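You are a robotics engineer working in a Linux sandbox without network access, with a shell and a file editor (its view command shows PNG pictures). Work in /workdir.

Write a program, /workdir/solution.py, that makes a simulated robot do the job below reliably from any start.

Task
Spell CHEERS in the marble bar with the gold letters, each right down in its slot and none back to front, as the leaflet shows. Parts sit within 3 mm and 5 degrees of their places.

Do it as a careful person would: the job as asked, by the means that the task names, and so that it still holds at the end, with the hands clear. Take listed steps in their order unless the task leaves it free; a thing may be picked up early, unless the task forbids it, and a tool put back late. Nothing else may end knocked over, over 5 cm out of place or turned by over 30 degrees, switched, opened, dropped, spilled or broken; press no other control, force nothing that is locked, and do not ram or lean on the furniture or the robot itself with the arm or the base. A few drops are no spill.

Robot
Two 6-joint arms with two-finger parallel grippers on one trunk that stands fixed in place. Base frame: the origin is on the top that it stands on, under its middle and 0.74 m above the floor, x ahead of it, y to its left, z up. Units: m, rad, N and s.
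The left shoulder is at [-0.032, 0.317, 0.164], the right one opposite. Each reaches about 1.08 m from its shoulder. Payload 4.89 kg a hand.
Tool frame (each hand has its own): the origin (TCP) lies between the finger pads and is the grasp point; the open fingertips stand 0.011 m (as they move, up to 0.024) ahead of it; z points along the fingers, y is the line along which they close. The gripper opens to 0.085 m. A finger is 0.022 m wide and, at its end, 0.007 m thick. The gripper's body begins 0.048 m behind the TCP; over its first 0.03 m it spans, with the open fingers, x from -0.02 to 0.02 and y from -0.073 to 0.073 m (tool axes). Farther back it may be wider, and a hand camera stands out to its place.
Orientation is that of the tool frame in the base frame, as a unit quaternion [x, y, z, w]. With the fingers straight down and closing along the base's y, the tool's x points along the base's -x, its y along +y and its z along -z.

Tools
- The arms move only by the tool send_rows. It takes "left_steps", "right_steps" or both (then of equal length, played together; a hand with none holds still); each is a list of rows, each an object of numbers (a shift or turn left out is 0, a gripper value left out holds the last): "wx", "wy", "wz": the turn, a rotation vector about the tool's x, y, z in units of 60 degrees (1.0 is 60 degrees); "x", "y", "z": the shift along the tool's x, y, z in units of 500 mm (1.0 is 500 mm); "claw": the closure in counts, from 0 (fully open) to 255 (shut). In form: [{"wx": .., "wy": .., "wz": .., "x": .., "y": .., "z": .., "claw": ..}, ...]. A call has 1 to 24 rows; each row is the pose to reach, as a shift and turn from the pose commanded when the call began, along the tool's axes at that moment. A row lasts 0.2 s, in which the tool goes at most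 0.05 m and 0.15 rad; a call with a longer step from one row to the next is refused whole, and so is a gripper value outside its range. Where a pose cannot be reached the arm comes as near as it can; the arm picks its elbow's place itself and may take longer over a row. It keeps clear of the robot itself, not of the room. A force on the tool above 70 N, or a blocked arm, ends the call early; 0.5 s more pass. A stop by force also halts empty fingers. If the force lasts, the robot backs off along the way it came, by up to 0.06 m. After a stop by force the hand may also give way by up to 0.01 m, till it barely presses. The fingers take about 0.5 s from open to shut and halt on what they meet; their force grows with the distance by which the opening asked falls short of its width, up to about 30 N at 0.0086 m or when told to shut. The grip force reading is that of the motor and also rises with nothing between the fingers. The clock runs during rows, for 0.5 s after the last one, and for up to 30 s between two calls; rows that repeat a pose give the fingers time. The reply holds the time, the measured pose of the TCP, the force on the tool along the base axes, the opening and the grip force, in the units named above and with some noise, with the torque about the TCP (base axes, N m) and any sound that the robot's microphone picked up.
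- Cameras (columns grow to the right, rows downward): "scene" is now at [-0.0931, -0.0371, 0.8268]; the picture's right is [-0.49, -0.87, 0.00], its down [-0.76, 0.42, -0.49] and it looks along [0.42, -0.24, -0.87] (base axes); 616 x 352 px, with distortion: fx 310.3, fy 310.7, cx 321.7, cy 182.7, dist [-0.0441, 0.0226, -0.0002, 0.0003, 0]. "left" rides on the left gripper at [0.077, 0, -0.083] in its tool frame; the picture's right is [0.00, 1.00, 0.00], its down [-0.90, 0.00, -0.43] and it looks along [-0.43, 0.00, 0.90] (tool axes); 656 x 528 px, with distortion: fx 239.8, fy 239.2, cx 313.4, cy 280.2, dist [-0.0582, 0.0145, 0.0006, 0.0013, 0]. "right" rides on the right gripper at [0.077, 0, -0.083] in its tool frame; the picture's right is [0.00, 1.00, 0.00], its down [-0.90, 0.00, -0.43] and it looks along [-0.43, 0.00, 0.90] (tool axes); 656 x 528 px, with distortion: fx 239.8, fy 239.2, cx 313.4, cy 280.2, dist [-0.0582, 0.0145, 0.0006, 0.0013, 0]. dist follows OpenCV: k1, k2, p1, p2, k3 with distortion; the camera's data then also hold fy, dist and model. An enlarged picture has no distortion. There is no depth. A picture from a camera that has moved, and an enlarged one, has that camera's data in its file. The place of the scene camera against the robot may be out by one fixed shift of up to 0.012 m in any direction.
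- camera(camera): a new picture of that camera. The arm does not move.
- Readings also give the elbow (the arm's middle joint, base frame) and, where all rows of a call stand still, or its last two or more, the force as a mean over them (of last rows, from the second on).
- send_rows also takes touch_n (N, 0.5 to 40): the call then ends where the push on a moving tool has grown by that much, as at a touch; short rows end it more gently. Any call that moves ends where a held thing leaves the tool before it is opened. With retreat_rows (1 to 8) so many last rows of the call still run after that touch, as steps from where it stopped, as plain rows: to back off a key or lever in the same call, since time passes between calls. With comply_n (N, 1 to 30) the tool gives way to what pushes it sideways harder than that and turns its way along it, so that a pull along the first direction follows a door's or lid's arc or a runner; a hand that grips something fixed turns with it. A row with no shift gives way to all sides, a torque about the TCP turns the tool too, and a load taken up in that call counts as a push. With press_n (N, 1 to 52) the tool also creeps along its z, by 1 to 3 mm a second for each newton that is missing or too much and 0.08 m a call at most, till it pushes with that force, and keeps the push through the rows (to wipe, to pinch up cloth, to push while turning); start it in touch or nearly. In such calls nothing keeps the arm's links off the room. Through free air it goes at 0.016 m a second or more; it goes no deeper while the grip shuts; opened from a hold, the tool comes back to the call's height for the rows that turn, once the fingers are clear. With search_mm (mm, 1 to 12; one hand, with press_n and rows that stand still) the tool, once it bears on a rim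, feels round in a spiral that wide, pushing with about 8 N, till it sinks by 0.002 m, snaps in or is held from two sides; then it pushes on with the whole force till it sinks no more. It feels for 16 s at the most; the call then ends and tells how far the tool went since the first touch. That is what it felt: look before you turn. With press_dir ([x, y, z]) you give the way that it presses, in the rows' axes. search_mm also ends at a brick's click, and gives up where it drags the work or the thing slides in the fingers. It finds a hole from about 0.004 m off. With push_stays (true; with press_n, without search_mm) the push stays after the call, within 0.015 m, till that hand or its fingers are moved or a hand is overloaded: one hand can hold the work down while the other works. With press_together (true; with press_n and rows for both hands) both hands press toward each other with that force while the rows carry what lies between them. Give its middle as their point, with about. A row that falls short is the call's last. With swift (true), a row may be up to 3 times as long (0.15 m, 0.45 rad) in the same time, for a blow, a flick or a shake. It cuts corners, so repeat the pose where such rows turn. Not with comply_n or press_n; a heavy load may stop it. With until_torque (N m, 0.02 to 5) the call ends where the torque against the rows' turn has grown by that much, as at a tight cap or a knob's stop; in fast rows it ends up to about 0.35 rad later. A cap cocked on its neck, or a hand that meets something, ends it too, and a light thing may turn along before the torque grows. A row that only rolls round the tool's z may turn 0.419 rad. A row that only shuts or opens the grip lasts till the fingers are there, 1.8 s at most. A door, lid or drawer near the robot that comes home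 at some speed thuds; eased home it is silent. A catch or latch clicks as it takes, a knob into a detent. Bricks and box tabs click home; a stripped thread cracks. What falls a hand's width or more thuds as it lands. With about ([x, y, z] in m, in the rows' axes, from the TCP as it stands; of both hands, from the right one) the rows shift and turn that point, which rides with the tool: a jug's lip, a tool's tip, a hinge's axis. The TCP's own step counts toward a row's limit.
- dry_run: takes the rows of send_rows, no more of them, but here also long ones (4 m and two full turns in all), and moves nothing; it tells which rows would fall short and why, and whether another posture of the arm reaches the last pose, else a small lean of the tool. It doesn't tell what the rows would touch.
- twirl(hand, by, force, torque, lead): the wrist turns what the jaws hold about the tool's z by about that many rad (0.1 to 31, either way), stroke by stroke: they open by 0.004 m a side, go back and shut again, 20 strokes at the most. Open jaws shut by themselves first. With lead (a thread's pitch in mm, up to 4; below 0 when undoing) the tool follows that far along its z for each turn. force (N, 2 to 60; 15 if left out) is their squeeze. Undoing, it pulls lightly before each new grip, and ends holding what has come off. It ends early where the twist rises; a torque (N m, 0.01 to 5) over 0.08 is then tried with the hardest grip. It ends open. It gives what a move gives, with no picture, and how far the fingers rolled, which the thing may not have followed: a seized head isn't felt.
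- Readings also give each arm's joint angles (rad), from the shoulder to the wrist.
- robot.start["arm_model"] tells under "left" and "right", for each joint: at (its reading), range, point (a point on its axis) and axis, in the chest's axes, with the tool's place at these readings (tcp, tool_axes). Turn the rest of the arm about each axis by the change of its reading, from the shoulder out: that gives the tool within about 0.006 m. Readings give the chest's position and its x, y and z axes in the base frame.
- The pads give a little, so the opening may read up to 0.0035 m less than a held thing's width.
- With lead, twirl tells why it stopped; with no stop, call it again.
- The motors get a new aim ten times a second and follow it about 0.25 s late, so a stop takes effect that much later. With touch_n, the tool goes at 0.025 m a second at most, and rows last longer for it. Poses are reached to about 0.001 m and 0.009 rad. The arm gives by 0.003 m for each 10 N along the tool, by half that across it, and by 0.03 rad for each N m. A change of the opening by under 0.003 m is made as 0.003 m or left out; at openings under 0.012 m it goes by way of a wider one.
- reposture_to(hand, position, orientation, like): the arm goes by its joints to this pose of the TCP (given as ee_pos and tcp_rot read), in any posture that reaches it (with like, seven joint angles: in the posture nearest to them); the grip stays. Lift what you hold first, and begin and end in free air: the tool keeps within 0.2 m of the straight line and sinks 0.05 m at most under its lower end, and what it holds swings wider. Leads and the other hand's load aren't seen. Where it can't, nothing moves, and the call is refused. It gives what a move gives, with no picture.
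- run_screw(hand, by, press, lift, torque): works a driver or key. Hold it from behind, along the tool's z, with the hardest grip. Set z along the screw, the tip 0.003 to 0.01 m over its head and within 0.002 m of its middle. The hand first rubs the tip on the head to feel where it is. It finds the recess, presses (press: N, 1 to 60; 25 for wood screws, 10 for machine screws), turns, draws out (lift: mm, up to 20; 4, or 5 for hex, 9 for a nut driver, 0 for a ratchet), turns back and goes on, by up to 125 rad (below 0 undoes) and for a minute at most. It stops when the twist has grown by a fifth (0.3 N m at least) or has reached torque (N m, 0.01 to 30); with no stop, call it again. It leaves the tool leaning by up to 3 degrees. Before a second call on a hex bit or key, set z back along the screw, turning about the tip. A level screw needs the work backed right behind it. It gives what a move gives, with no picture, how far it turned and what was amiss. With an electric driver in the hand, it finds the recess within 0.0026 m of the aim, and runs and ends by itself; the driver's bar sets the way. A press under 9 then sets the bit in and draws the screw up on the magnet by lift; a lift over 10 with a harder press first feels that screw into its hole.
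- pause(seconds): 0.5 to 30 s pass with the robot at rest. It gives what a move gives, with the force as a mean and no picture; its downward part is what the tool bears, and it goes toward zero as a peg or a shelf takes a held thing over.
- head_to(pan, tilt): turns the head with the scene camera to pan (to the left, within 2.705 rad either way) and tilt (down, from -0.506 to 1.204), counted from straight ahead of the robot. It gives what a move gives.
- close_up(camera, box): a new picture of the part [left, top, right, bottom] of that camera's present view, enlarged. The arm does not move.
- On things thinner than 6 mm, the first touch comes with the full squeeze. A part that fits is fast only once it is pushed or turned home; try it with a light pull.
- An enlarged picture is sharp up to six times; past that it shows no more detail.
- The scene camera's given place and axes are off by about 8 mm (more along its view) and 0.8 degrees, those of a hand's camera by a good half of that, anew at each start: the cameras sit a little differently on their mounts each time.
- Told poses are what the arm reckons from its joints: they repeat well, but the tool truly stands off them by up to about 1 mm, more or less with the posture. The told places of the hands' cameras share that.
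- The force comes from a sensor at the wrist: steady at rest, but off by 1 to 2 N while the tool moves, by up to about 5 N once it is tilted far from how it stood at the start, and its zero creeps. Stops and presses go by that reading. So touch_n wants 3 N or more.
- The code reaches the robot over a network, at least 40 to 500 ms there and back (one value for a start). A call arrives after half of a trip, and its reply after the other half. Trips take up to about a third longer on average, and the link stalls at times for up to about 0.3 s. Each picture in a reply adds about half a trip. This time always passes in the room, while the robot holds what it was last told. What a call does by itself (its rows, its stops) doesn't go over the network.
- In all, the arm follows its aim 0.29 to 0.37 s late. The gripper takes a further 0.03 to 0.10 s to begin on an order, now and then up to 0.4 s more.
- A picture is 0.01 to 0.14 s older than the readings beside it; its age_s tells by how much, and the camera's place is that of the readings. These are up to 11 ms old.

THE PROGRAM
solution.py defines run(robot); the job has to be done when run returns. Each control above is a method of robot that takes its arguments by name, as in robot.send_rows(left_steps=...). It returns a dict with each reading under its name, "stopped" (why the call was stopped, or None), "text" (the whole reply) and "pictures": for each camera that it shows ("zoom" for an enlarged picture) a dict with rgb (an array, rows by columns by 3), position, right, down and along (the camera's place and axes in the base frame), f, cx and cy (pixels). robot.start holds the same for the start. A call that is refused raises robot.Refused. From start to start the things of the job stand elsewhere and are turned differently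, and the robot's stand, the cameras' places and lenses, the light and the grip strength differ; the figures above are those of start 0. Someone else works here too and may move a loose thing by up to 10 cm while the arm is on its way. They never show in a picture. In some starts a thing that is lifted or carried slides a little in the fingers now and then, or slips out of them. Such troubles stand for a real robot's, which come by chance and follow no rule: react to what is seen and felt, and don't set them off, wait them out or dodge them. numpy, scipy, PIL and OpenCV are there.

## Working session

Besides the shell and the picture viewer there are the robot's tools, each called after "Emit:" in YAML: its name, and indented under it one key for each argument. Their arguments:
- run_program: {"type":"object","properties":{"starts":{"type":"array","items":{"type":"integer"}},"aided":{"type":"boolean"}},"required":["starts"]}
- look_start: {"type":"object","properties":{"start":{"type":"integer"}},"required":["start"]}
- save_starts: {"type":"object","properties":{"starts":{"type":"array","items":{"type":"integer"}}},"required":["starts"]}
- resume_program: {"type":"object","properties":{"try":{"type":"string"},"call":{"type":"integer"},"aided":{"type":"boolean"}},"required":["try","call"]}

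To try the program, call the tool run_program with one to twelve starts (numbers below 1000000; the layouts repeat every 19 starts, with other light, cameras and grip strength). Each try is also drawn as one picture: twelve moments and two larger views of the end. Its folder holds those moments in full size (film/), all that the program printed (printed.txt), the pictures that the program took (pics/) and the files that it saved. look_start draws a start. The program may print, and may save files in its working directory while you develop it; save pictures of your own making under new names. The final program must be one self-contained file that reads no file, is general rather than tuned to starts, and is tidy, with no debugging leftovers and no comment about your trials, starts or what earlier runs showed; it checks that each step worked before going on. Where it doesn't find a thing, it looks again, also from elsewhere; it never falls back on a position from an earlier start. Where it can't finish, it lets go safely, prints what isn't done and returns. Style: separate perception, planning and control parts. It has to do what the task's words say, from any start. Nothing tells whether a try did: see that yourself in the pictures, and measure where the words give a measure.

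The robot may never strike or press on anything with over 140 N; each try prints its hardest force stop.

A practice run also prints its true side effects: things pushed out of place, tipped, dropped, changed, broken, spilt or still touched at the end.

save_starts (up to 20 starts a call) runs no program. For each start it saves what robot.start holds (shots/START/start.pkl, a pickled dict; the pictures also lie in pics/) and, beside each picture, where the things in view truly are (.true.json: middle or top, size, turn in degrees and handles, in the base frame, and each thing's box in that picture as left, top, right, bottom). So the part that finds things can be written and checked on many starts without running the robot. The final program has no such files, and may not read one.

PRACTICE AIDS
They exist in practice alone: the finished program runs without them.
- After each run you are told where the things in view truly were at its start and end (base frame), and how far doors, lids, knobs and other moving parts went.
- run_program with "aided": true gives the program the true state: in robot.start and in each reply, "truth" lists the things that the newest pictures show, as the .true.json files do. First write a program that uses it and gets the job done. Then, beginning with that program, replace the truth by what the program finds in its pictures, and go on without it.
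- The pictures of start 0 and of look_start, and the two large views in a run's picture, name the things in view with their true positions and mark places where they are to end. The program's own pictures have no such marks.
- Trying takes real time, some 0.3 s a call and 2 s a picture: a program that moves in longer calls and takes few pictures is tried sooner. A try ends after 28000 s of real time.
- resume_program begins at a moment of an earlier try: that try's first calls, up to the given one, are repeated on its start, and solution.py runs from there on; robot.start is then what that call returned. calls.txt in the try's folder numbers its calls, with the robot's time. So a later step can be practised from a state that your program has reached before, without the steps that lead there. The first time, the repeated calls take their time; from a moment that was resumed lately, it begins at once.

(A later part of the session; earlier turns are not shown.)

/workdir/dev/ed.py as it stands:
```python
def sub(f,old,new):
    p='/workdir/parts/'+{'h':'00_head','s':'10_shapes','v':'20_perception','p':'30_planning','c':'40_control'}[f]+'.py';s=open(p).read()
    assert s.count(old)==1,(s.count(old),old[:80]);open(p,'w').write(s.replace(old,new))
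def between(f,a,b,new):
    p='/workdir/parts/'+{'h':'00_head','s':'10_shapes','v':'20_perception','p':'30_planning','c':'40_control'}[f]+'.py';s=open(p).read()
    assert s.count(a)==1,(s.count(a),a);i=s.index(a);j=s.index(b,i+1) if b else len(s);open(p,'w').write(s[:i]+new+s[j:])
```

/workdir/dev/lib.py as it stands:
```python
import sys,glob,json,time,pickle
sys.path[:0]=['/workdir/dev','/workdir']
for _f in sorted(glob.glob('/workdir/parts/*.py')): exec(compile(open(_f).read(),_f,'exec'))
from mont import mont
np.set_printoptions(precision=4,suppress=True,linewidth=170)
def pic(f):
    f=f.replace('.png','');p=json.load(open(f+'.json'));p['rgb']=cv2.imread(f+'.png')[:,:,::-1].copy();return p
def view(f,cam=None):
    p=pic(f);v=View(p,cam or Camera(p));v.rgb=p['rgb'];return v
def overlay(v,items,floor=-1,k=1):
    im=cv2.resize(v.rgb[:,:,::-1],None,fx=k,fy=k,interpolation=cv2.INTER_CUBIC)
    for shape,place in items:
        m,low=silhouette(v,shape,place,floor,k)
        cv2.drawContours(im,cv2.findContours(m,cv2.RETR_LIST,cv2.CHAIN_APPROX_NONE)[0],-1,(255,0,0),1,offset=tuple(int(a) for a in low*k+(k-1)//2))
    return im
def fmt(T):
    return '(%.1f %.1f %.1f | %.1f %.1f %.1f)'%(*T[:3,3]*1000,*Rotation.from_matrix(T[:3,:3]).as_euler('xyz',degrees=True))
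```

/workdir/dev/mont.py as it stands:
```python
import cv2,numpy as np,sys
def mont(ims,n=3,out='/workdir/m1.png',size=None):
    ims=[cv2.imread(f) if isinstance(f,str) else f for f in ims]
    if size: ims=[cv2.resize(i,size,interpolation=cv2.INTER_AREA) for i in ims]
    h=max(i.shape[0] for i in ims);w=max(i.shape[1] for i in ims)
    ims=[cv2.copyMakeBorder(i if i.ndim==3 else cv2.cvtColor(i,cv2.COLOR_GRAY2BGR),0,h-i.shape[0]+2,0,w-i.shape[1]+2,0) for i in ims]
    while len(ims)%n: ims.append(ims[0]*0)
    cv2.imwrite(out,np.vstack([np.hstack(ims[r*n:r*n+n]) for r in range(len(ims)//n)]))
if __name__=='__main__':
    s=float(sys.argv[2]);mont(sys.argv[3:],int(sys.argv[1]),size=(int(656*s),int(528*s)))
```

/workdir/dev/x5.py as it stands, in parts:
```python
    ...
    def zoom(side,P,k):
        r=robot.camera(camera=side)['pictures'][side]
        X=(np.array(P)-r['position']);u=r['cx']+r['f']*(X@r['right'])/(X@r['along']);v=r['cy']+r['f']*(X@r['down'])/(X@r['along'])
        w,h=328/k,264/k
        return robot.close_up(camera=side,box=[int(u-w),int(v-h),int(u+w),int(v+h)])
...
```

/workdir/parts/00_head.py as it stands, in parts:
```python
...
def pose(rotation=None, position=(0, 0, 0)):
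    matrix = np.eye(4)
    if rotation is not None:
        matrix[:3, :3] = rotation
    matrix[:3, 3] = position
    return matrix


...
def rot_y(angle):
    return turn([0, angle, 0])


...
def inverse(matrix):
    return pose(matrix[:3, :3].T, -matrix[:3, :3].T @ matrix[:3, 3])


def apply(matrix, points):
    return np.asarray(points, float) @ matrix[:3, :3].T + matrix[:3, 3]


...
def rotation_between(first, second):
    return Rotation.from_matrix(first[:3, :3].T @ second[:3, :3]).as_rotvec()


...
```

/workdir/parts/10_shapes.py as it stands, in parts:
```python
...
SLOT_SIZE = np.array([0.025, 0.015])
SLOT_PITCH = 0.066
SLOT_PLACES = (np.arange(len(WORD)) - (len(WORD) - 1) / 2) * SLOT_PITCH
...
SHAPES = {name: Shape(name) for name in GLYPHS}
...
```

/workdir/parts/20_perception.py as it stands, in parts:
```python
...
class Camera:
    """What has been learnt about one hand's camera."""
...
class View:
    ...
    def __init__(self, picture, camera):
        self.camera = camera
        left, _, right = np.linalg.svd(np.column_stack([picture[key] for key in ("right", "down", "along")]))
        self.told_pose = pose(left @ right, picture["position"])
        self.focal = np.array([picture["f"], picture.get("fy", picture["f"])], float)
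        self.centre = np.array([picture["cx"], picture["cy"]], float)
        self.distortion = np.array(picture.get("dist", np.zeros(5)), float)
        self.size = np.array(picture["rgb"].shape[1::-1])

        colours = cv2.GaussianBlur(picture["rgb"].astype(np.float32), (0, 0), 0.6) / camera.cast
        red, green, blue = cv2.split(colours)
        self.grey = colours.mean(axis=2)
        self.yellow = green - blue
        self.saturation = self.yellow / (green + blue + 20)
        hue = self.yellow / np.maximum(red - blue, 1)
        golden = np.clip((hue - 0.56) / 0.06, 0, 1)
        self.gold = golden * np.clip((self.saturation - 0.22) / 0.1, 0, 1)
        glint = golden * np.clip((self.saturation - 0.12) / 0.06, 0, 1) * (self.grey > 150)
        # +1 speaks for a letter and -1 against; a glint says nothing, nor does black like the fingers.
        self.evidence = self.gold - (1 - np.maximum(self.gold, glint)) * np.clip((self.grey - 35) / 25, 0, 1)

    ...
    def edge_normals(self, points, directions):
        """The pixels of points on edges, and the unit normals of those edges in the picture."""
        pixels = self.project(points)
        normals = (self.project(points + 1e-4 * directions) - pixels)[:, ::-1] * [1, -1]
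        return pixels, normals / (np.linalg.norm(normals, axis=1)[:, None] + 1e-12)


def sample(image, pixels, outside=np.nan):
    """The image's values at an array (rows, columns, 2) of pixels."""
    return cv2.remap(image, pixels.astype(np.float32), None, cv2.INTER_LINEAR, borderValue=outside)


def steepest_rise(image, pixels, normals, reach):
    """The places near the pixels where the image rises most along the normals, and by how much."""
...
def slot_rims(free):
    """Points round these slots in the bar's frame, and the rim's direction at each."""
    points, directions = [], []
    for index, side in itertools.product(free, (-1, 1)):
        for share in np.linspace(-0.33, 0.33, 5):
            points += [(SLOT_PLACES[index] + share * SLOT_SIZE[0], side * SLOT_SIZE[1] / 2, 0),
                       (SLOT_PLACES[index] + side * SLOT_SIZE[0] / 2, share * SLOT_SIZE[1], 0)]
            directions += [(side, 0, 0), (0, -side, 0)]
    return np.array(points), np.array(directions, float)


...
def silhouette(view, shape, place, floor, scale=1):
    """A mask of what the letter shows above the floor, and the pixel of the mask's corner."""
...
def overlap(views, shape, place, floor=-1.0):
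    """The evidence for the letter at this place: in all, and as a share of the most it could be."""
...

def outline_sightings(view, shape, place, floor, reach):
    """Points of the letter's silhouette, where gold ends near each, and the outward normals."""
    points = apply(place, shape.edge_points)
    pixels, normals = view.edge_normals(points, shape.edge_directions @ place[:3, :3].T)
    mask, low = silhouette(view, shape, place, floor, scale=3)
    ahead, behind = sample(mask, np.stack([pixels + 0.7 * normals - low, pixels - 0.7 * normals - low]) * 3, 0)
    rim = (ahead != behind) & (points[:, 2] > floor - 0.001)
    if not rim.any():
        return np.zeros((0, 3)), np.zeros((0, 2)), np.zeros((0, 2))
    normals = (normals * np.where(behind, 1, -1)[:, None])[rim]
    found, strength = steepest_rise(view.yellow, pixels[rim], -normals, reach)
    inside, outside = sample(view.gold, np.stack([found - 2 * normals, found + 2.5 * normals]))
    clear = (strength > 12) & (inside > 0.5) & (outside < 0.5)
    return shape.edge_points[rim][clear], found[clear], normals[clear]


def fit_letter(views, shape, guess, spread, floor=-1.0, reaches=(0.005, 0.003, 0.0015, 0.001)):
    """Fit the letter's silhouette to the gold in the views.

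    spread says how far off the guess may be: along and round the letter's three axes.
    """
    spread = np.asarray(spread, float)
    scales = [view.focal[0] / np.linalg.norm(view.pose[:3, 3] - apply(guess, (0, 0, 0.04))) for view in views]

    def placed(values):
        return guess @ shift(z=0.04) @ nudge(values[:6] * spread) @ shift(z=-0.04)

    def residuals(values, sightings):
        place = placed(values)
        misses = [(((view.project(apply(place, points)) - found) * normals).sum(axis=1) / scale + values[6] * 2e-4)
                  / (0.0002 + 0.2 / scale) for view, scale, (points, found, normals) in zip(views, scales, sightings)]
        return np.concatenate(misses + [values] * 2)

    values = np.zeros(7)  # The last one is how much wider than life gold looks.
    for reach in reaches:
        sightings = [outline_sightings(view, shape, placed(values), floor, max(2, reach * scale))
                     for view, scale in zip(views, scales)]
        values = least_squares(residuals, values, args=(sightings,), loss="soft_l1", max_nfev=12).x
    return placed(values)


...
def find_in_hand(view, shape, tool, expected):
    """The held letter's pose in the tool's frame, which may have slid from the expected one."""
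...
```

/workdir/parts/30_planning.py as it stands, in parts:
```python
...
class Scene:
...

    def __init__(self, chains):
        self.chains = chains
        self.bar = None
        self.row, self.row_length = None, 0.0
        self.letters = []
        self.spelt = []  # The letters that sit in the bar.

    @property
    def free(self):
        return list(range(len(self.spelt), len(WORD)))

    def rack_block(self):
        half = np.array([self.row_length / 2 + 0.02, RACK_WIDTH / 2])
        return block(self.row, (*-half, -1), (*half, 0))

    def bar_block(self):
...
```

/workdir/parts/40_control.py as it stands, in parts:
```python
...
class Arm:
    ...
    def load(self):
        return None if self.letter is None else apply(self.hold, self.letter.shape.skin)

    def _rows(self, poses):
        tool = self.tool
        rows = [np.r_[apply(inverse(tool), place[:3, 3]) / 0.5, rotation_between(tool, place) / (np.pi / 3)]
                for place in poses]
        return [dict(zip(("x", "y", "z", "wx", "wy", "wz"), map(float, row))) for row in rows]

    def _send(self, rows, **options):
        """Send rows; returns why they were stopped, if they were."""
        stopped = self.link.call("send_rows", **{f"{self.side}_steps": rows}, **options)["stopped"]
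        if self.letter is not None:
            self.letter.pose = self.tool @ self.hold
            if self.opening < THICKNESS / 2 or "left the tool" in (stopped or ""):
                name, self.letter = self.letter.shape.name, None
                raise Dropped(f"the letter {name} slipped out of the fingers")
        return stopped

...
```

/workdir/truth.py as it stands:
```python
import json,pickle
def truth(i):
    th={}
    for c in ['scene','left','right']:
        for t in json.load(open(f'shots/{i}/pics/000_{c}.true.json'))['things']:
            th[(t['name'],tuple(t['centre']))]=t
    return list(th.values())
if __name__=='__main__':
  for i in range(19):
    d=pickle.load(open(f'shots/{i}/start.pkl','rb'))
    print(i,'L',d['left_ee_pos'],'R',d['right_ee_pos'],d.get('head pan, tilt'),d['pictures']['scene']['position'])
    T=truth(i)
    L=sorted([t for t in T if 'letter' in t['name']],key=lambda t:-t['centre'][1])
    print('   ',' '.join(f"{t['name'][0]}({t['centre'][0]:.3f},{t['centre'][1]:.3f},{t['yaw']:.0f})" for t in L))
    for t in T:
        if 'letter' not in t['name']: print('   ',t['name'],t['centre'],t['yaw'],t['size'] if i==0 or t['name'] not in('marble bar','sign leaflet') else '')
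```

```bash
cd /workdir; cut -c1-230 runs/011_start6/log.txt | sed -n '6,200p'
```

```text
  calibrate #11-20  -> [V8 V11 V14 V17 V20] (-2.4 -1.0 1.4 | -0.1 0.5 -0.1)(177.4 -265.8 28.0 | 0.0 0.0 -91.5)TRUE m [0.177, -0.266, 0.014] {'yaw': -92.0, 'tilt': 0}
  find_row #20-20  -> [(289.9 -290.0 24.0 | 0.0 0.0 -90.0) 0.592] 
survey #0-20 [J] -> None 
  track_bar #25-25 [J V25 0] -> True (177.6 -265.7 28.0 | 0.0 0.0 -91.5)TRUE m [0.177, -0.266, 0.014] {'yaw': -92.0, 'tilt': 0}
  feel #28-29 [left (160.8 -100.2 43.8 | -180.0 0.0 -91.5) 6] -> False (161.0 -101.2 43.7 | 179.6 -0.1 -91.5) F [-0.3 -0.2  0.6]
drag_bar #20-34 [J] -> None 
  find_bar #37-37  -> (160.6 -88.8 28.0 | 0.0 0.0 -86.2) 
locate_bar #34-37 [J] -> V37 (160.6 -88.8 28.0 | 0.0 0.0 -86.2)TRUE m [0.161, -0.088, 0.014] {'yaw': -86.0, 'tilt': 0}
  recognise #49-49  -> [E(289.7 -24.0 25.0 | 0.1 0.0 -90.0) 0.9467 0.1437] 
  recognise #49-49  -> [S(289.8 -100.0 24.9 | -0.1 -0.1 90.0) 0.9438 0.1761] 
  recognise #49-49  -> [R(289.8 -176.1 25.1 | 0.3 -0.1 -90.0) 0.9356 0.1399] 
  recognise #49-49  -> [T(289.6 -251.8 25.4 | 0.4 -0.0 -90.0) 0.8888 0.4603] 
  recognise #49-49  -> [E(289.6 -327.7 25.3 | -0.3 0.0 90.1) 0.8662 0.118] 
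  recognise #49-49  -> [O(289.4 -403.6 25.6 | 0.3 -0.6 -91.8) 0.9422 0.1131] 
  recognise #49-49  -> [C(290.8 -480.5 23.8 | -0.2 0.1 -90.1) 0.9039 0.2531] 
  recognise #49-49  -> [H(290.9 -556.8 23.9 | 0.0 0.0 -90.2) 0.9285 0.1401] 
read_rack #37-49 [J] -> None 
  choose_grip #49-49 [J C(290.8 -480.5 23.8 | -0.2 0.1 -90.1) (149.5 75.8 28.0 | 0.0 0.0 -86.2)] -> [right (-12.0 0.0 56.0 | 180.0 0.0 -0.0)] 
  park #49-51 [J left] -> None 
      find_bar #55-55  -> (155.2 -89.8 28.0 | 0.0 0.0 -85.8) 
    locate_bar #51-55 [J] -> V55 (155.2 -89.8 28.0 | 0.0 0.0 -85.8)TRUE m [0.161, -0.088, 0.014] {'yaw': -86.0, 'tilt': 0}
  calibrate #51-64  -> [V55 V58 V61 V64] (1.1 7.0 -2.8 | 0.1 -0.3 0.1)(159.1 -89.1 28.0 | 0.0 0.0 -86.0)TRUE m [0.161, -0.088, 0.014] {'yaw': -86.0, 'tilt': 0}
    feel #72-73 [right (289.7 -467.2 79.8 | -179.9 0.2 -89.9) 6] -> False (289.6 -466.9 80.0 | -179.8 0.1 -89.8) F [-0.7 -1.1 -0.5]
  take #64-79 [J C(289.8 -478.6 67.6 | 0.1 0.2 -89.9) (-12.0 0.0 56.0 | 180.0 0.0 -0.0)] -> None C(289.8 -478.6 67.6 | 0.1 0.2 -89.9) mid [ 0.2898 -0.4787  0.0981] TRUE c [0.289, -0.48, 0.098] {'yaw': -90.0, 'tilt': 0} F [-0.3 -0.
       @80 dry_run {} ["right hand would fall short: row 2, 3 (row 2: the arm would meet the robot's body; short by 0.016 m and 0.0 rad; no clear posture reaches the last pos"]
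    track_bar #84-84 [J V84 0] -> True (159.3 -89.0 28.0 | 0.0 0.0 -86.0)TRUE m [0.161, -0.088, 0.014] {'yaw': -86.0, 'tilt': 0}
    find_in_hand #85-85 [V85 C (198.1 90.8 123.5 | 179.6 -0.2 -86.5) (12.2 -0.8 56.0 | -179.6 -0.0 -0.5)] -> [(13.1 1.0 54.3 | 179.9 0.1 -0.4) 0.7882] 
  bring #79-85 [J 0] -> None C(197.5 77.4 69.2 | -0.5 -0.3 -86.1) mid [0.1978 0.0776 0.0997] TRUE c [0.199, 0.078, 0.098] {'yaw': -86.0, 'tilt': 1} F [-0.6 -0.2 -0.5]
         @91 send_rows {'touch_n': 5} ["stopped in row 7 (right hand): the force on the tool changed by as much as was asked; the commanded pose now lies on the row's line, as far along as t"]
    feel #90-91 [right (148.0 88.6 78.4 | -179.9 0.1 -86.4) 5] -> True (147.9 88.9 84.0 | 180.0 -0.2 -86.3) F [-0.4  0.5  1.4]
    press #91-92 [right [-0. -0. -1.] 10] -> None (148.0 89.0 84.0 | 180.0 0.0 -86.3) F [-1.2 -2.3  8.6]
  insert #85-92 [J (147.9 75.6 28.0 | 0.0 0.0 -86.0)] -> True C(147.9 75.9 29.7 | -0.1 -0.1 -85.9) mid [0.1479 0.0759 0.0602] TRUE c [0.149, 0.076, 0.058] {'yaw': -86.0, 'tilt': 0} F [-1.2 -2.3  8.6]
  let_go #92-94 [J] -> None 
  sits_well #94-100 [J C(147.6 76.2 29.9 | -0.2 0.6 -86.0) 0] -> True (-0.6 -0.3 1.9 | -0.2 0.6 0.1)C(147.6 76.2 29.9 | -0.2 0.6 -86.0) mid [0.1477 0.0759 0.0604] TRUE c [0.149, 0.076, 0.058] {'yaw': -86.0, 'tilt': 0}
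set_letter #49-100 [J 0] -> None 
  choose_grip #100-100 [J H(290.9 -556.8 23.9 | 0.0 0.0 -90.2) (152.5 9.8 28.0 | 0.0 0.0 -86.0)] -> [right (-12.0 0.0 56.0 | 180.0 0.0 -0.0)] 
    feel #107-108 [right (289.6 -543.4 80.0 | -180.0 -0.0 -89.8) 6] -> False (289.1 -543.6 80.2 | 179.7 0.0 -89.8) F [-0.7  0.  -0.5]
  take #100-114 [J H(289.8 -555.1 68.2 | 0.0 -0.0 -89.8) (-12.0 0.0 56.0 | 180.0 0.0 -0.0)] -> None H(289.8 -555.1 68.2 | 0.0 -0.0 -89.8) mid [ 0.2898 -0.5551  0.0987] TRUE h [0.289, -0.556, 0.099] {'yaw': -90.0, 'tilt': 0} F [-0.
       @117 dry_run {} ["right hand would fall short: row 2, 3, 4, 5, 6, 7, 8 (row 2: the arm would meet the robot's body; short by 0.067 m and 0.0 rad; another posture of the"]
       @118 dry_run {} ["right hand would fall short: row 2, 3, 4, 5, 6, 7, 8 (row 2: the arm would meet the robot's body; short by 0.058 m and 0.0 rad; another posture of the"]
       @119 dry_run {} ["right hand would fall short: row 3, 4, 5, 6, 7, 8 (row 3: the arm would meet the robot's body; short by 0.085 m and 0.0 rad; another posture of the ar"]
    track_bar #124-124 [J V124 1] -> True (159.0 -88.8 28.0 | 0.0 0.0 -86.0)TRUE m [0.161, -0.088, 0.014] {'yaw': -86.0, 'tilt': 0}
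    find_in_hand #125-125 [V125 H (203.7 24.3 124.2 | 179.8 0.2 -86.1) (11.5 -0.4 56.0 | -179.8 0.0 0.0)] -> [(12.2 1.2 54.9 | 180.0 0.3 0.0) 0.7035] 
  bring #114-125 [J 1] -> None H(203.2 12.2 69.3 | -0.2 -0.1 -86.1) mid [0.2033 0.0122 0.0998] TRUE h [0.205, 0.012, 0.099] {'yaw': -86.0, 'tilt': 0} F [ 0.1 -0.1 -1. ]
         @131 send_rows {'touch_n': 5} ["stopped in row 7 (right hand): the force on the tool changed by as much as was asked; the commanded pose now lies on the row's line, as far along as t"]
    feel #130-131 [right (152.5 21.9 79.0 | -180.0 0.3 -86.0) 5] -> True (152.8 22.3 84.0 | 179.9 0.7 -86.1) F [ 0.6 -0.7  0.5]
  insert #125-131 [J (152.2 9.9 28.0 | 0.0 0.0 -86.0)] -> True H(152.3 10.6 29.0 | -0.2 0.4 -86.1) mid [0.1524 0.0104 0.0595] TRUE h [0.154, 0.01, 0.059] {'yaw': -86.0, 'tilt': 0} F [ 0.6 -0.7  0.5]
  let_go #131-133 [J] -> None 
  sits_well #133-139 [J H(151.9 10.9 29.3 | -0.2 0.6 -86.0) 1] -> True (-1.0 -0.2 1.3 | -0.2 0.6 0.1)H(151.9 10.9 29.3 | -0.2 0.6 -86.0) mid [0.1521 0.0106 0.0598] TRUE h [0.154, 0.01, 0.059] {'yaw': -86.0, 'tilt': 0}
set_letter #100-139 [J 1] -> None 
  choose_grip #139-139 [J E(289.7 -24.0 25.0 | 0.1 0.0 -90.0) (156.7 -55.9 28.0 | 0.0 0.0 -86.0)] -> [right (0.0 0.0 56.0 | 180.0 0.0 -0.0)] 
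    feel #146-147 [right (288.9 -23.7 80.9 | 179.9 0.1 -89.9) 6] -> False (289.8 -23.5 81.2 | -179.9 0.1 -89.8) F [-1.1 -0.3  0.4]
  take #139-153 [J E(288.2 -23.0 68.8 | -0.1 0.1 -89.9) (0.0 0.0 56.0 | 180.0 0.0 -0.0)] -> None E(288.2 -23.0 68.8 | -0.1 0.1 -89.9) mid [ 0.2883 -0.0231  0.0993] TRUE e [0.289, -0.024, 0.099] {'yaw': -90.0, 'tilt': 0} F [-0.3  0
    track_bar #158-158 [J V158 2] -> True (159.3 -88.8 28.0 | 0.0 0.0 -86.0)TRUE m [0.161, -0.088, 0.014] {'yaw': -86.0, 'tilt': 0}
    find_in_hand #159-159 [V159 E (209.6 -53.1 123.5 | -179.8 -0.3 -86.0) (-0.9 0.7 55.9 | 179.9 -0.1 0.0)] -> [(-19.2 0.8 67.4 | 179.8 -30.1 0.1) 0.7763] 
  bring #153-159 [J 2] -> None E(207.7 -34.4 56.0 | 0.0 29.7 -86.1) mid [ 0.2087 -0.0495  0.0825] TRUE e [0.21, -0.053, 0.097] {'yaw': -86.0, 'tilt': 0} F [-0.7  0.1 -1.2]
         @165 send_rows {'touch_n': 5} ["stopped in row 4 (right hand): the force on the tool changed by as much as was asked; the commanded pose now lies on the row's line, as far along as t"]
    feel #164-165 [right (156.4 -38.7 91.9 | -179.9 -30.1 -85.9) 5] -> True (156.5 -39.0 111.5 | 179.9 -30.4 -85.9) F [-1.2  0.4 -0.6]
         @166 send_rows {'press_n': 10, 'press_dir': [-0.5052954130422173, -0.0013921085844694758, 0.8629453097341591], 'search_mm': 4} ['the right tool went since the first touch: [0.0002, -0.0023, -0.0114]', 'stopped in row 8 (r
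    press #165-166 [right [-0. -0. -1.] 10] -> None (156.9 -42.0 97.5 | 179.7 -28.8 -85.8) F [-1.5  0.6  0.5]
  insert #159-166 [J (157.0 -55.8 28.0 | 0.0 0.0 -86.0)] -> True E(156.9 -57.6 29.2 | -0.4 1.3 -86.1) mid [ 0.1572 -0.0583  0.0597] TRUE e [0.158, -0.054, 0.075] {'yaw': -86.0, 'tilt': 26} F [-1.5  0.6  0.5]
  let_go #166-168 [J] -> None 
  sits_well #168-174 [J E(154.9 -19.8 47.5 | 0.9 30.3 -84.8) 2] -> False (-36.1 0.5 19.5 | 0.9 30.3 1.2)E(154.9 -19.8 47.5 | 0.9 30.3 -84.8) mid [ 0.1558 -0.0352  0.0738] TRUE e [0.158, -0.057, 0.075] {'yaw': -86.0, 'tilt': 23}
set_letter #139-174 [J 2] -> None 
  choose_grip #174-174 [J E(289.6 -327.7 25.3 | -0.3 0.0 90.1) (161.6 -121.7 28.0 | 0.0 0.0 -86.0)] -> [right (0.0 0.0 56.0 | 180.0 0.0 -0.0)] 
       @176 dry_run {} ['right hand would fall short: row 6, 7 (row 6: joint 6 at its end (1 is at the shoulder); short by 0.02 m and 1.536 rad; another posture of the arm rea']
       @177 dry_run {} ['right hand would fall short: row 6, 7 (row 6: joint 6 at its end (1 is at the shoulder); short by 0.015 m and 1.571 rad; another posture of the arm re']
       @178 dry_run {} ['right hand would fall short: row 6, 7 (row 6: joint 6 at its end (1 is at the shoulder); short by 0.02 m and 1.536 rad; another posture of the arm rea']
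       @179 dry_run {} ['right hand would fall short: row 6, 7 (row 6: joint 6 at its end (1 is at the shoulder); short by 0.014 m and 1.571 rad; another posture of the arm re']
    !! take #179 Trouble('the right arm has no clear way')
  !! set_letter #179 Trouble('the right arm has no clear way')
real 229 cpu 8 clock 250.7
```

```bash
cd /workdir; grep -h -A12 '"name": "[a-z]-shaped' shots/2/pics/000_scene.true.json | head -20 | tr -d ' \n'; echo; python3 -c "
import truth
for t in truth.truth(2):
    if 'letter' in t['name']: print(t['name'][0],t['centre'],t['size'])"; ls runs/011_start6/pics/*zoom.png | xargs -n1 basename | tr '\n' ' '
cat > dev/t6.py <<'E'
exec(open('/workdir/dev/lib.py').read())
R='/workdir/runs/011_start6/';C=pickle.load(open(R+'cams.pkl','rb'))
c=Camera(pic(R+'pics/000_right'));c.mount_error=C['right'][1]
Z=sorted(glob.glob(R+'pics/*zoom.png'))
def T(*a): return pose(Rotation.from_euler('xyz',a[3:],degrees=True).as_matrix(),np.array(a[:3])/1000)
ims=[];ev=[]
for f,n,tool,hold in ((Z[3],'C',T(198.1,90.8,123.5,179.6,-.2,-86.5),T(12.2,-.8,56,-179.6,0,-.5)),(Z[6],'H',T(203.7,24.3,124.2,179.8,.2,-86.1),T(11.5,-.4,56,-179.8,0,0)),(Z[9],'E',T(209.6,-53.1,123.5,-179.8,-.3,-86),T(-.9,.7,55.9,179.9,-.1,0))):
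    v=view(f,c);ims.append(overlay(v,[(SHAPES[n],tool@hold)])[:,170:490]);ev.append(((v.evidence+1)*127).astype(np.uint8)[:,170:490])
mont([ims[0],ev[0],ims[1],ev[1],ims[2],ev[2]],6)
E
python3 dev/t6.py
```

```text
{"time_s":0.0,"things":[{"name":"marblebar","centre":[0.179,-0.249,0.014],"size":[0.41,0.07,0.028],"yaw":-92.0,"tilt":0,"foot_top_z":[0.0,0.028],"box":[255,195,365,275]},{"name":"c-shapedletter","centre":[0.29,-0.48,0.054],"size":[0.056,0.014,0.096],"yaw":-90.0,"tilt":0,"foot_top_z":[0.006,0.102]},{"name":"h-shapedletter","centre":[0.29,-0.556,0.055],"size":[0.056,0.014,0.097],"yaw":-90.0,"tilt":0,"foot_top_z":[0.006,0.103]},{"name":"e-shapedletter","centre":[0.29,-0.024,0.055],"size":[0.056,0.014,0.097],"yaw":-90.0,"tilt":0,"foot_top_z":[0.006,0.103],"box":[222,225,247,247]},{"name":"e-shapedletter","centre":[0.29,-0.328,0.055],"size":[0.056,0.014,0.097],"yaw":90.0,"tilt":0,"foot_top_z":[0.006,0.103],"box":[309,173,324,197]},{"name":"r-shapedletter","centre":[0.29,-0.176,0.055],"size":[0.056,0.014,0.097],"yaw":-90.0,"tilt":0,"foot_top_z":[0.006,0.103],"box":[267,200,288,220]},{"name":"s-shapedletter","centre":[0.29,-0.1,0.054],"size":[0.056,0.014,0.096],"yaw":90.0,"tilt":0,"foot_top_z":[0.006,0.102],"box":[247,213,268,234]},{"name":"signleaflet","centre":[0.443,-0.288,0.133],"size":[0.42,0.193,0.265],"yaw":-98.0,"tilt":0,"foot_top_z":[0.0,0.265],"box":[208,88,341,215]},{"name":"t-shapedletter","centre":[0.29,-0.252,0.055],"size":[0.056,0.014,0.097],"yaw":-90.0,"tilt":0,"foot_top_z":[0.006,0.103],"box":[289,185,306,208]},{"name":"flutebowl","centre":[0.24,0.202,0.076],"size":[0.048,0.048,0.152],"yaw":-90.0,"tilt":180,"foot_top_z":[0.0,0.152],"box":[149,287,187,310]},{"name":"flutebowl","centre":[0.285,0.274,0.076],"size":[0.048,0.048,0.152],"yaw":-90.0,"tilt":180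,"foot_top_z":[0.0,0.152],"box":[112,290,157,312]},{"name":"o-shapedletter","centre":[0.29,-0.404,0.054],"size":[0.056,0.014,0.095],"yaw":-90.0,"tilt":0,"foot_top_z":[0.006,0.102],"box":[326,167,337,185]}]}
c [0.29, -0.48, 0.054] [0.056, 0.014, 0.096]
h [0.29, -0.556, 0.055] [0.056, 0.014, 0.097]
e [0.29, -0.024, 0.055] [0.056, 0.014, 0.097]
e [0.29, -0.328, 0.055] [0.056, 0.014, 0.097]
r [0.29, -0.176, 0.055] [0.056, 0.014, 0.097]
s [0.29, -0.1, 0.054] [0.056, 0.014, 0.096]
t [0.29, -0.252, 0.055] [0.056, 0.014, 0.097]
o [0.29, -0.404, 0.054] [0.056, 0.014, 0.095]
050_zoom.png 055_zoom.png 059_zoom.png 105_zoom.png 118_zoom.png 122_zoom.png 150_zoom.png 161_zoom.png 166_zoom.png 187_zoom.png 200_zoom.png 204_zoom.png 
```

View /workdir/m1.png

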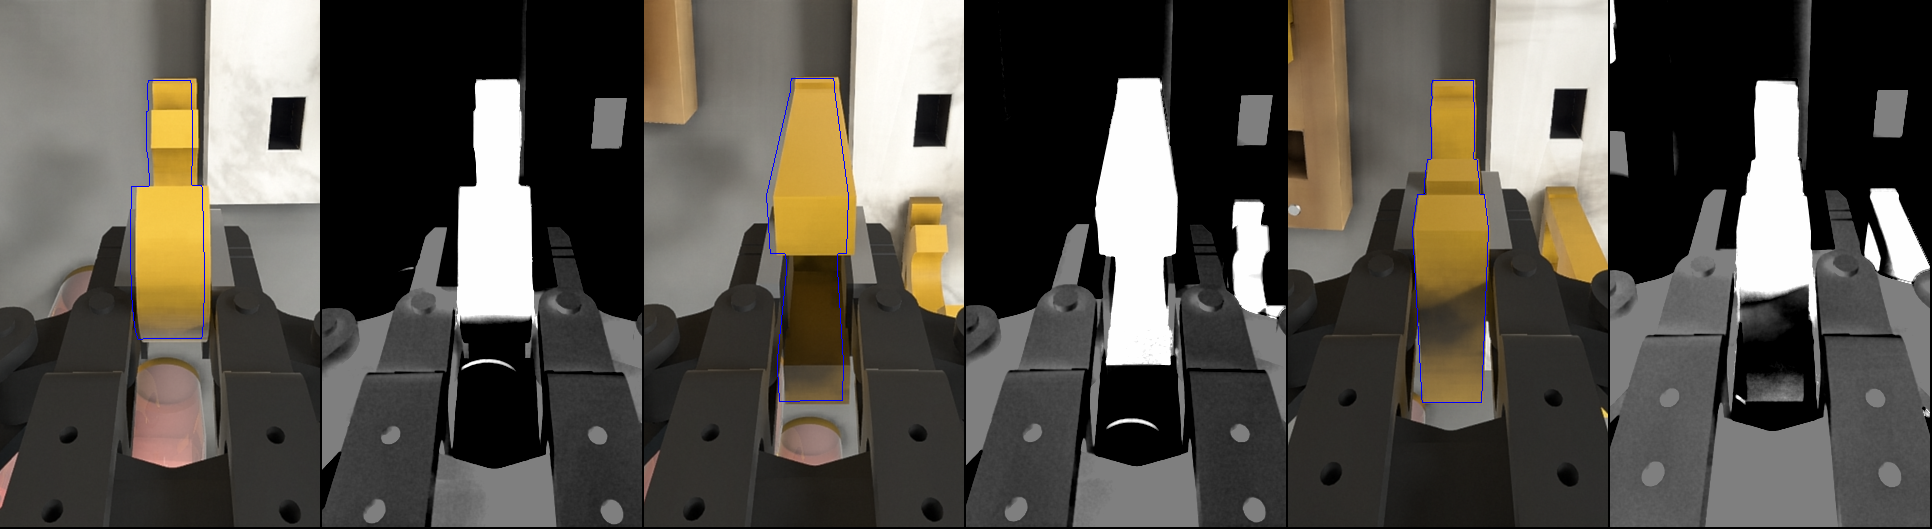

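```bash
cd /workdir; cat >> dev/t6.py <<'E'
for f,x in ((Z[3],340),(Z[6],342),(Z[9],333)):
    v=view(f,c);col=cv2.GaussianBlur(v.rgb.astype(np.float32),(0,0),1.5)/c.cast
    print(f[-12:])
    for y in range(280,430,12):
        r,g,b=col[y,x];print('  %d:%d/%d/h%.2f/s%.2f'%(y,(r+g+b)/3,g-b,(g-b)/max(r-b,1),(g-b)/(g+b+20)),end='')
    print()
    for x,y in ((200,150),(420,60),(440,180)):
        r,g,b=col[y,x];print('  bg %d/%d/h%.2f/s%.2f'%((r+g+b)/3,g-b,(g-b)/max(r-b,1),(g-b)/(g+b+20)),end='')
    print()
E
python3 dev/t6.py
```

```text
105_zoom.png
  280:141/109/h0.72/s0.46  292:120/94/h0.71/s0.46  304:115/86/h0.71/s0.43  316:110/58/h0.67/s0.29  328:112/35/h0.62/s0.16  340:135/13/h0.58/s0.05  352:122/0/h-0.21/s-0.00  364:100/21/h0.49/s0.11  376:130/0/h0.03/s0.00  388:133/0/h0.03/s0.00  400:127/0/h0.02/s0.00  412:139/3/h0.07/s0.01  424:146/1/h0.04/s0.01
  bg 131/0/h0.39/s0.00  bg 245/-3/h-3.48/s-0.01  bg 249/-4/h-4.73/s-0.01
150_zoom.png
  280:29/30/h0.66/s0.52  292:35/36/h0.64/s0.55  304:37/36/h0.64/s0.53  316:39/36/h0.64/s0.51  328:39/34/h0.64/s0.47  340:37/31/h0.63/s0.44  352:35/29/h0.63/s0.41  364:43/19/h0.60/s0.22  376:65/13/h0.59/s0.09  388:80/25/h0.61/s0.16  400:94/35/h0.63/s0.20  412:118/0/h-0.22/s-0.00  424:102/22/h0.49/s0.11
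  bg 107/2/h0.74/s0.01  bg 251/-4/h-4.71/s-0.01  bg 244/-1/h-1.00/s-0.00
187_zoom.png
  280:96/64/h0.68/s0.38  292:80/46/h0.66/s0.31  304:53/16/h0.62/s0.14  316:49/8/h0.59/s0.07  328:53/7/h0.58/s0.06  340:59/11/h0.60/s0.09  352:77/26/h0.62/s0.17  364:93/39/h0.63/s0.22  376:100/43/h0.64/s0.23  388:107/50/h0.65/s0.25  400:117/53/h0.67/s0.24  412:119/0/h-0.89/s-0.00  424:123/-1/h-1.18/s-0.00
  bg 110/31/h0.51/s0.15  bg 234/-1/h-1.93/s-0.00  bg 183/7/h0.49/s0.02
```

```bash
cd /workdir
python3 - <<'E'
exec(open('/workdir/dev/ed.py').read())
between('v','        golden = np.clip','    @property','''        self.gold = np.clip((hue - 0.56) / 0.06, 0, 1) * np.clip((self.saturation - 0.22) / 0.1, 0, 1)
        sheen = np.clip((hue - 0.55) / 0.04, 0, 1) * np.clip((self.saturation - 0.03) / 0.03, 0, 1)
        other = (1 - np.maximum(self.gold, sheen)) * np.clip((self.grey - 35) / 25, 0, 1)
        # +1 speaks for a letter and -1 against; pale sheen says little, and black like the fingers nothing.
        self.evidence = np.maximum(self.gold, 0.4 * sheen) - other

''')
sub('v','''side * SLOT_SIZE[1] / 2, 0),''','''side * SLOT_SIZE[1] / 2, -SLOT_BEVEL),''')
sub('v','''share * SLOT_SIZE[1], 0)]''','''share * SLOT_SIZE[1], -SLOT_BEVEL)]''')
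sub('s','SLOT_PITCH = 0.066','SLOT_PITCH, SLOT_BEVEL = 0.066, 0.001')
between('v','def outline_sightings','def fit_letter','''def outline_sightings(view, shape, place, floor, reach):
    """Points of the letter's silhouette, where gold ends near each, the outward normals, and which are clear."""
    points = apply(place, shape.edge_points)
    pixels, normals = view.edge_normals(points, shape.edge_directions @ place[:3, :3].T)
    mask, low = silhouette(view, shape, place, floor, scale=3)
    ahead, behind = sample(mask, np.stack([pixels + 0.7 * normals - low, pixels - 0.7 * normals - low]) * 3, 0)
    normals *= np.where(behind, 1, -1)[:, None]
    found, strength = steepest_rise(view.yellow, pixels, -normals, reach)
    inside, outside = sample(view.evidence, np.stack([found - 2 * normals, found + 2.5 * normals]), 0)
    clear = (ahead != behind) & (points[:, 2] > floor - 0.001) & (strength > 8) & (inside > 0.2) & (outside < 0.45)
    return shape.edge_points[clear], found[clear], normals[clear]


''')
sub('v',', the outward normals, and which are clear."""',', and the outward normals."""')
between('c','    def _rows(self','    def _send','''    def _rows(self, poses):
        tool, vector, rows = self.tool, np.zeros(3), []
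        for place in poses:
            short = rotation_between(tool, place)
            long = short * (1 - 2 * np.pi / max(np.linalg.norm(short), 1e-9))
            vector = min(short, long, key=lambda way: np.linalg.norm(way - vector))
            row = np.r_[apply(inverse(tool), place[:3, 3]) / 0.5, vector / (np.pi / 3)]
            rows.append(dict(zip(("x", "y", "z", "wx", "wy", "wz"), map(float, row))))
        return rows

''')
E
cat > dev/t7.py <<'E'
exec(open('/workdir/dev/lib.py').read())
R='/workdir/runs/011_start6/';C=pickle.load(open(R+'cams.pkl','rb'))
c=Camera(pic(R+'pics/000_right'));c.mount_error=C['right'][1]
Z=sorted(glob.glob(R+'pics/*zoom.png'))
def T(*a): return pose(Rotation.from_euler('xyz',a[3:],degrees=True).as_matrix(),np.array(a[:3])/1000)
for f,n,tool,hold in ((Z[3],'C',T(198.1,90.8,123.5,179.6,-.2,-86.5),T(12.2,-.8,56,-179.6,0,-.5)),(Z[6],'H',T(203.7,24.3,124.2,179.8,.2,-86.1),T(11.5,-.4,56,-179.8,0,0)),(Z[9],'E',T(209.6,-53.1,123.5,-179.8,-.3,-86),T(-.9,.7,55.9,179.9,-.1,0))):
    v=view(f,c);print(n,fmt(hold))
    for dx,dz,a in ((0,0,0),(0,4,3),(3,2,-3),(0,30,7),(-5,15,-12),(8,10,20)):
        t=time.time();e=pose(rot_y(np.radians(a)),(dx/1000,0,-dz/1000))@hold
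        h,share=find_in_hand(v,SHAPES[n],tool,e);print('  ',dx,dz,a,fmt(h),'%.2f %.0f %.1fs'%(share,overlap([v],SHAPES[n],tool@h)[0],time.time()-t))
E
python3 dev/t7.py
```

```text
C (12.2 -0.8 56.0 | -179.6 0.0 -0.5)
   0 0 0 (13.1 1.0 54.4 | 179.9 0.1 -0.4) 0.96 14664 0.4s
   0 4 3 (13.1 1.0 54.4 | 179.9 0.1 -0.4) 0.96 14664 0.4s
   3 2 -3 (13.1 1.0 54.3 | 179.9 0.1 -0.4) 0.96 14670 0.4s
   0 30 7 (13.1 1.0 54.4 | 179.9 0.2 -0.4) 0.96 14665 0.4s
   -5 15 -12 (13.1 1.0 54.4 | 179.9 0.2 -0.3) 0.96 14666 0.4s
   8 10 20 (13.1 1.0 54.4 | 179.9 0.1 -0.5) 0.96 14661 0.4s
H (11.5 -0.4 56.0 | -179.8 0.0 0.0)
   0 0 0 (12.0 1.2 55.3 | -180.0 0.4 -0.1) 0.99 18882 0.3s
   0 4 3 (12.0 1.2 55.3 | -180.0 0.4 -0.1) 0.99 18881 0.3s
   3 2 -3 (12.0 1.2 55.3 | -180.0 0.4 -0.1) 0.99 18882 0.3s
   0 30 7 (12.0 1.2 55.3 | -180.0 0.4 -0.1) 0.99 18884 0.3s
   -5 15 -12 (12.0 1.2 55.3 | -180.0 0.4 -0.1) 0.99 18879 0.3s
   8 10 20 (12.0 1.2 55.3 | -180.0 0.4 -0.1) 0.99 18884 0.3s
E (-0.9 0.7 55.9 | 179.9 -0.1 0.0)
   0 0 0 (-0.4 1.2 55.7 | 179.7 0.4 -0.1) 0.97 14740 0.3s
   0 4 3 (-0.4 1.2 55.7 | 179.7 0.4 -0.1) 0.97 14751 0.3s
   3 2 -3 (-0.4 1.2 55.7 | 179.7 0.3 -0.1) 0.97 14760 0.3s
   0 30 7 (-0.4 1.2 55.7 | 179.7 0.4 -0.1) 0.97 14752 0.3s
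   -5 15 -12 (-0.4 1.2 55.7 | 179.7 0.4 -0.1) 0.97 14760 0.3s
   8 10 20 (2.6 1.2 54.6 | 179.7 2.7 -0.0) 0.94 14696 0.3s
```

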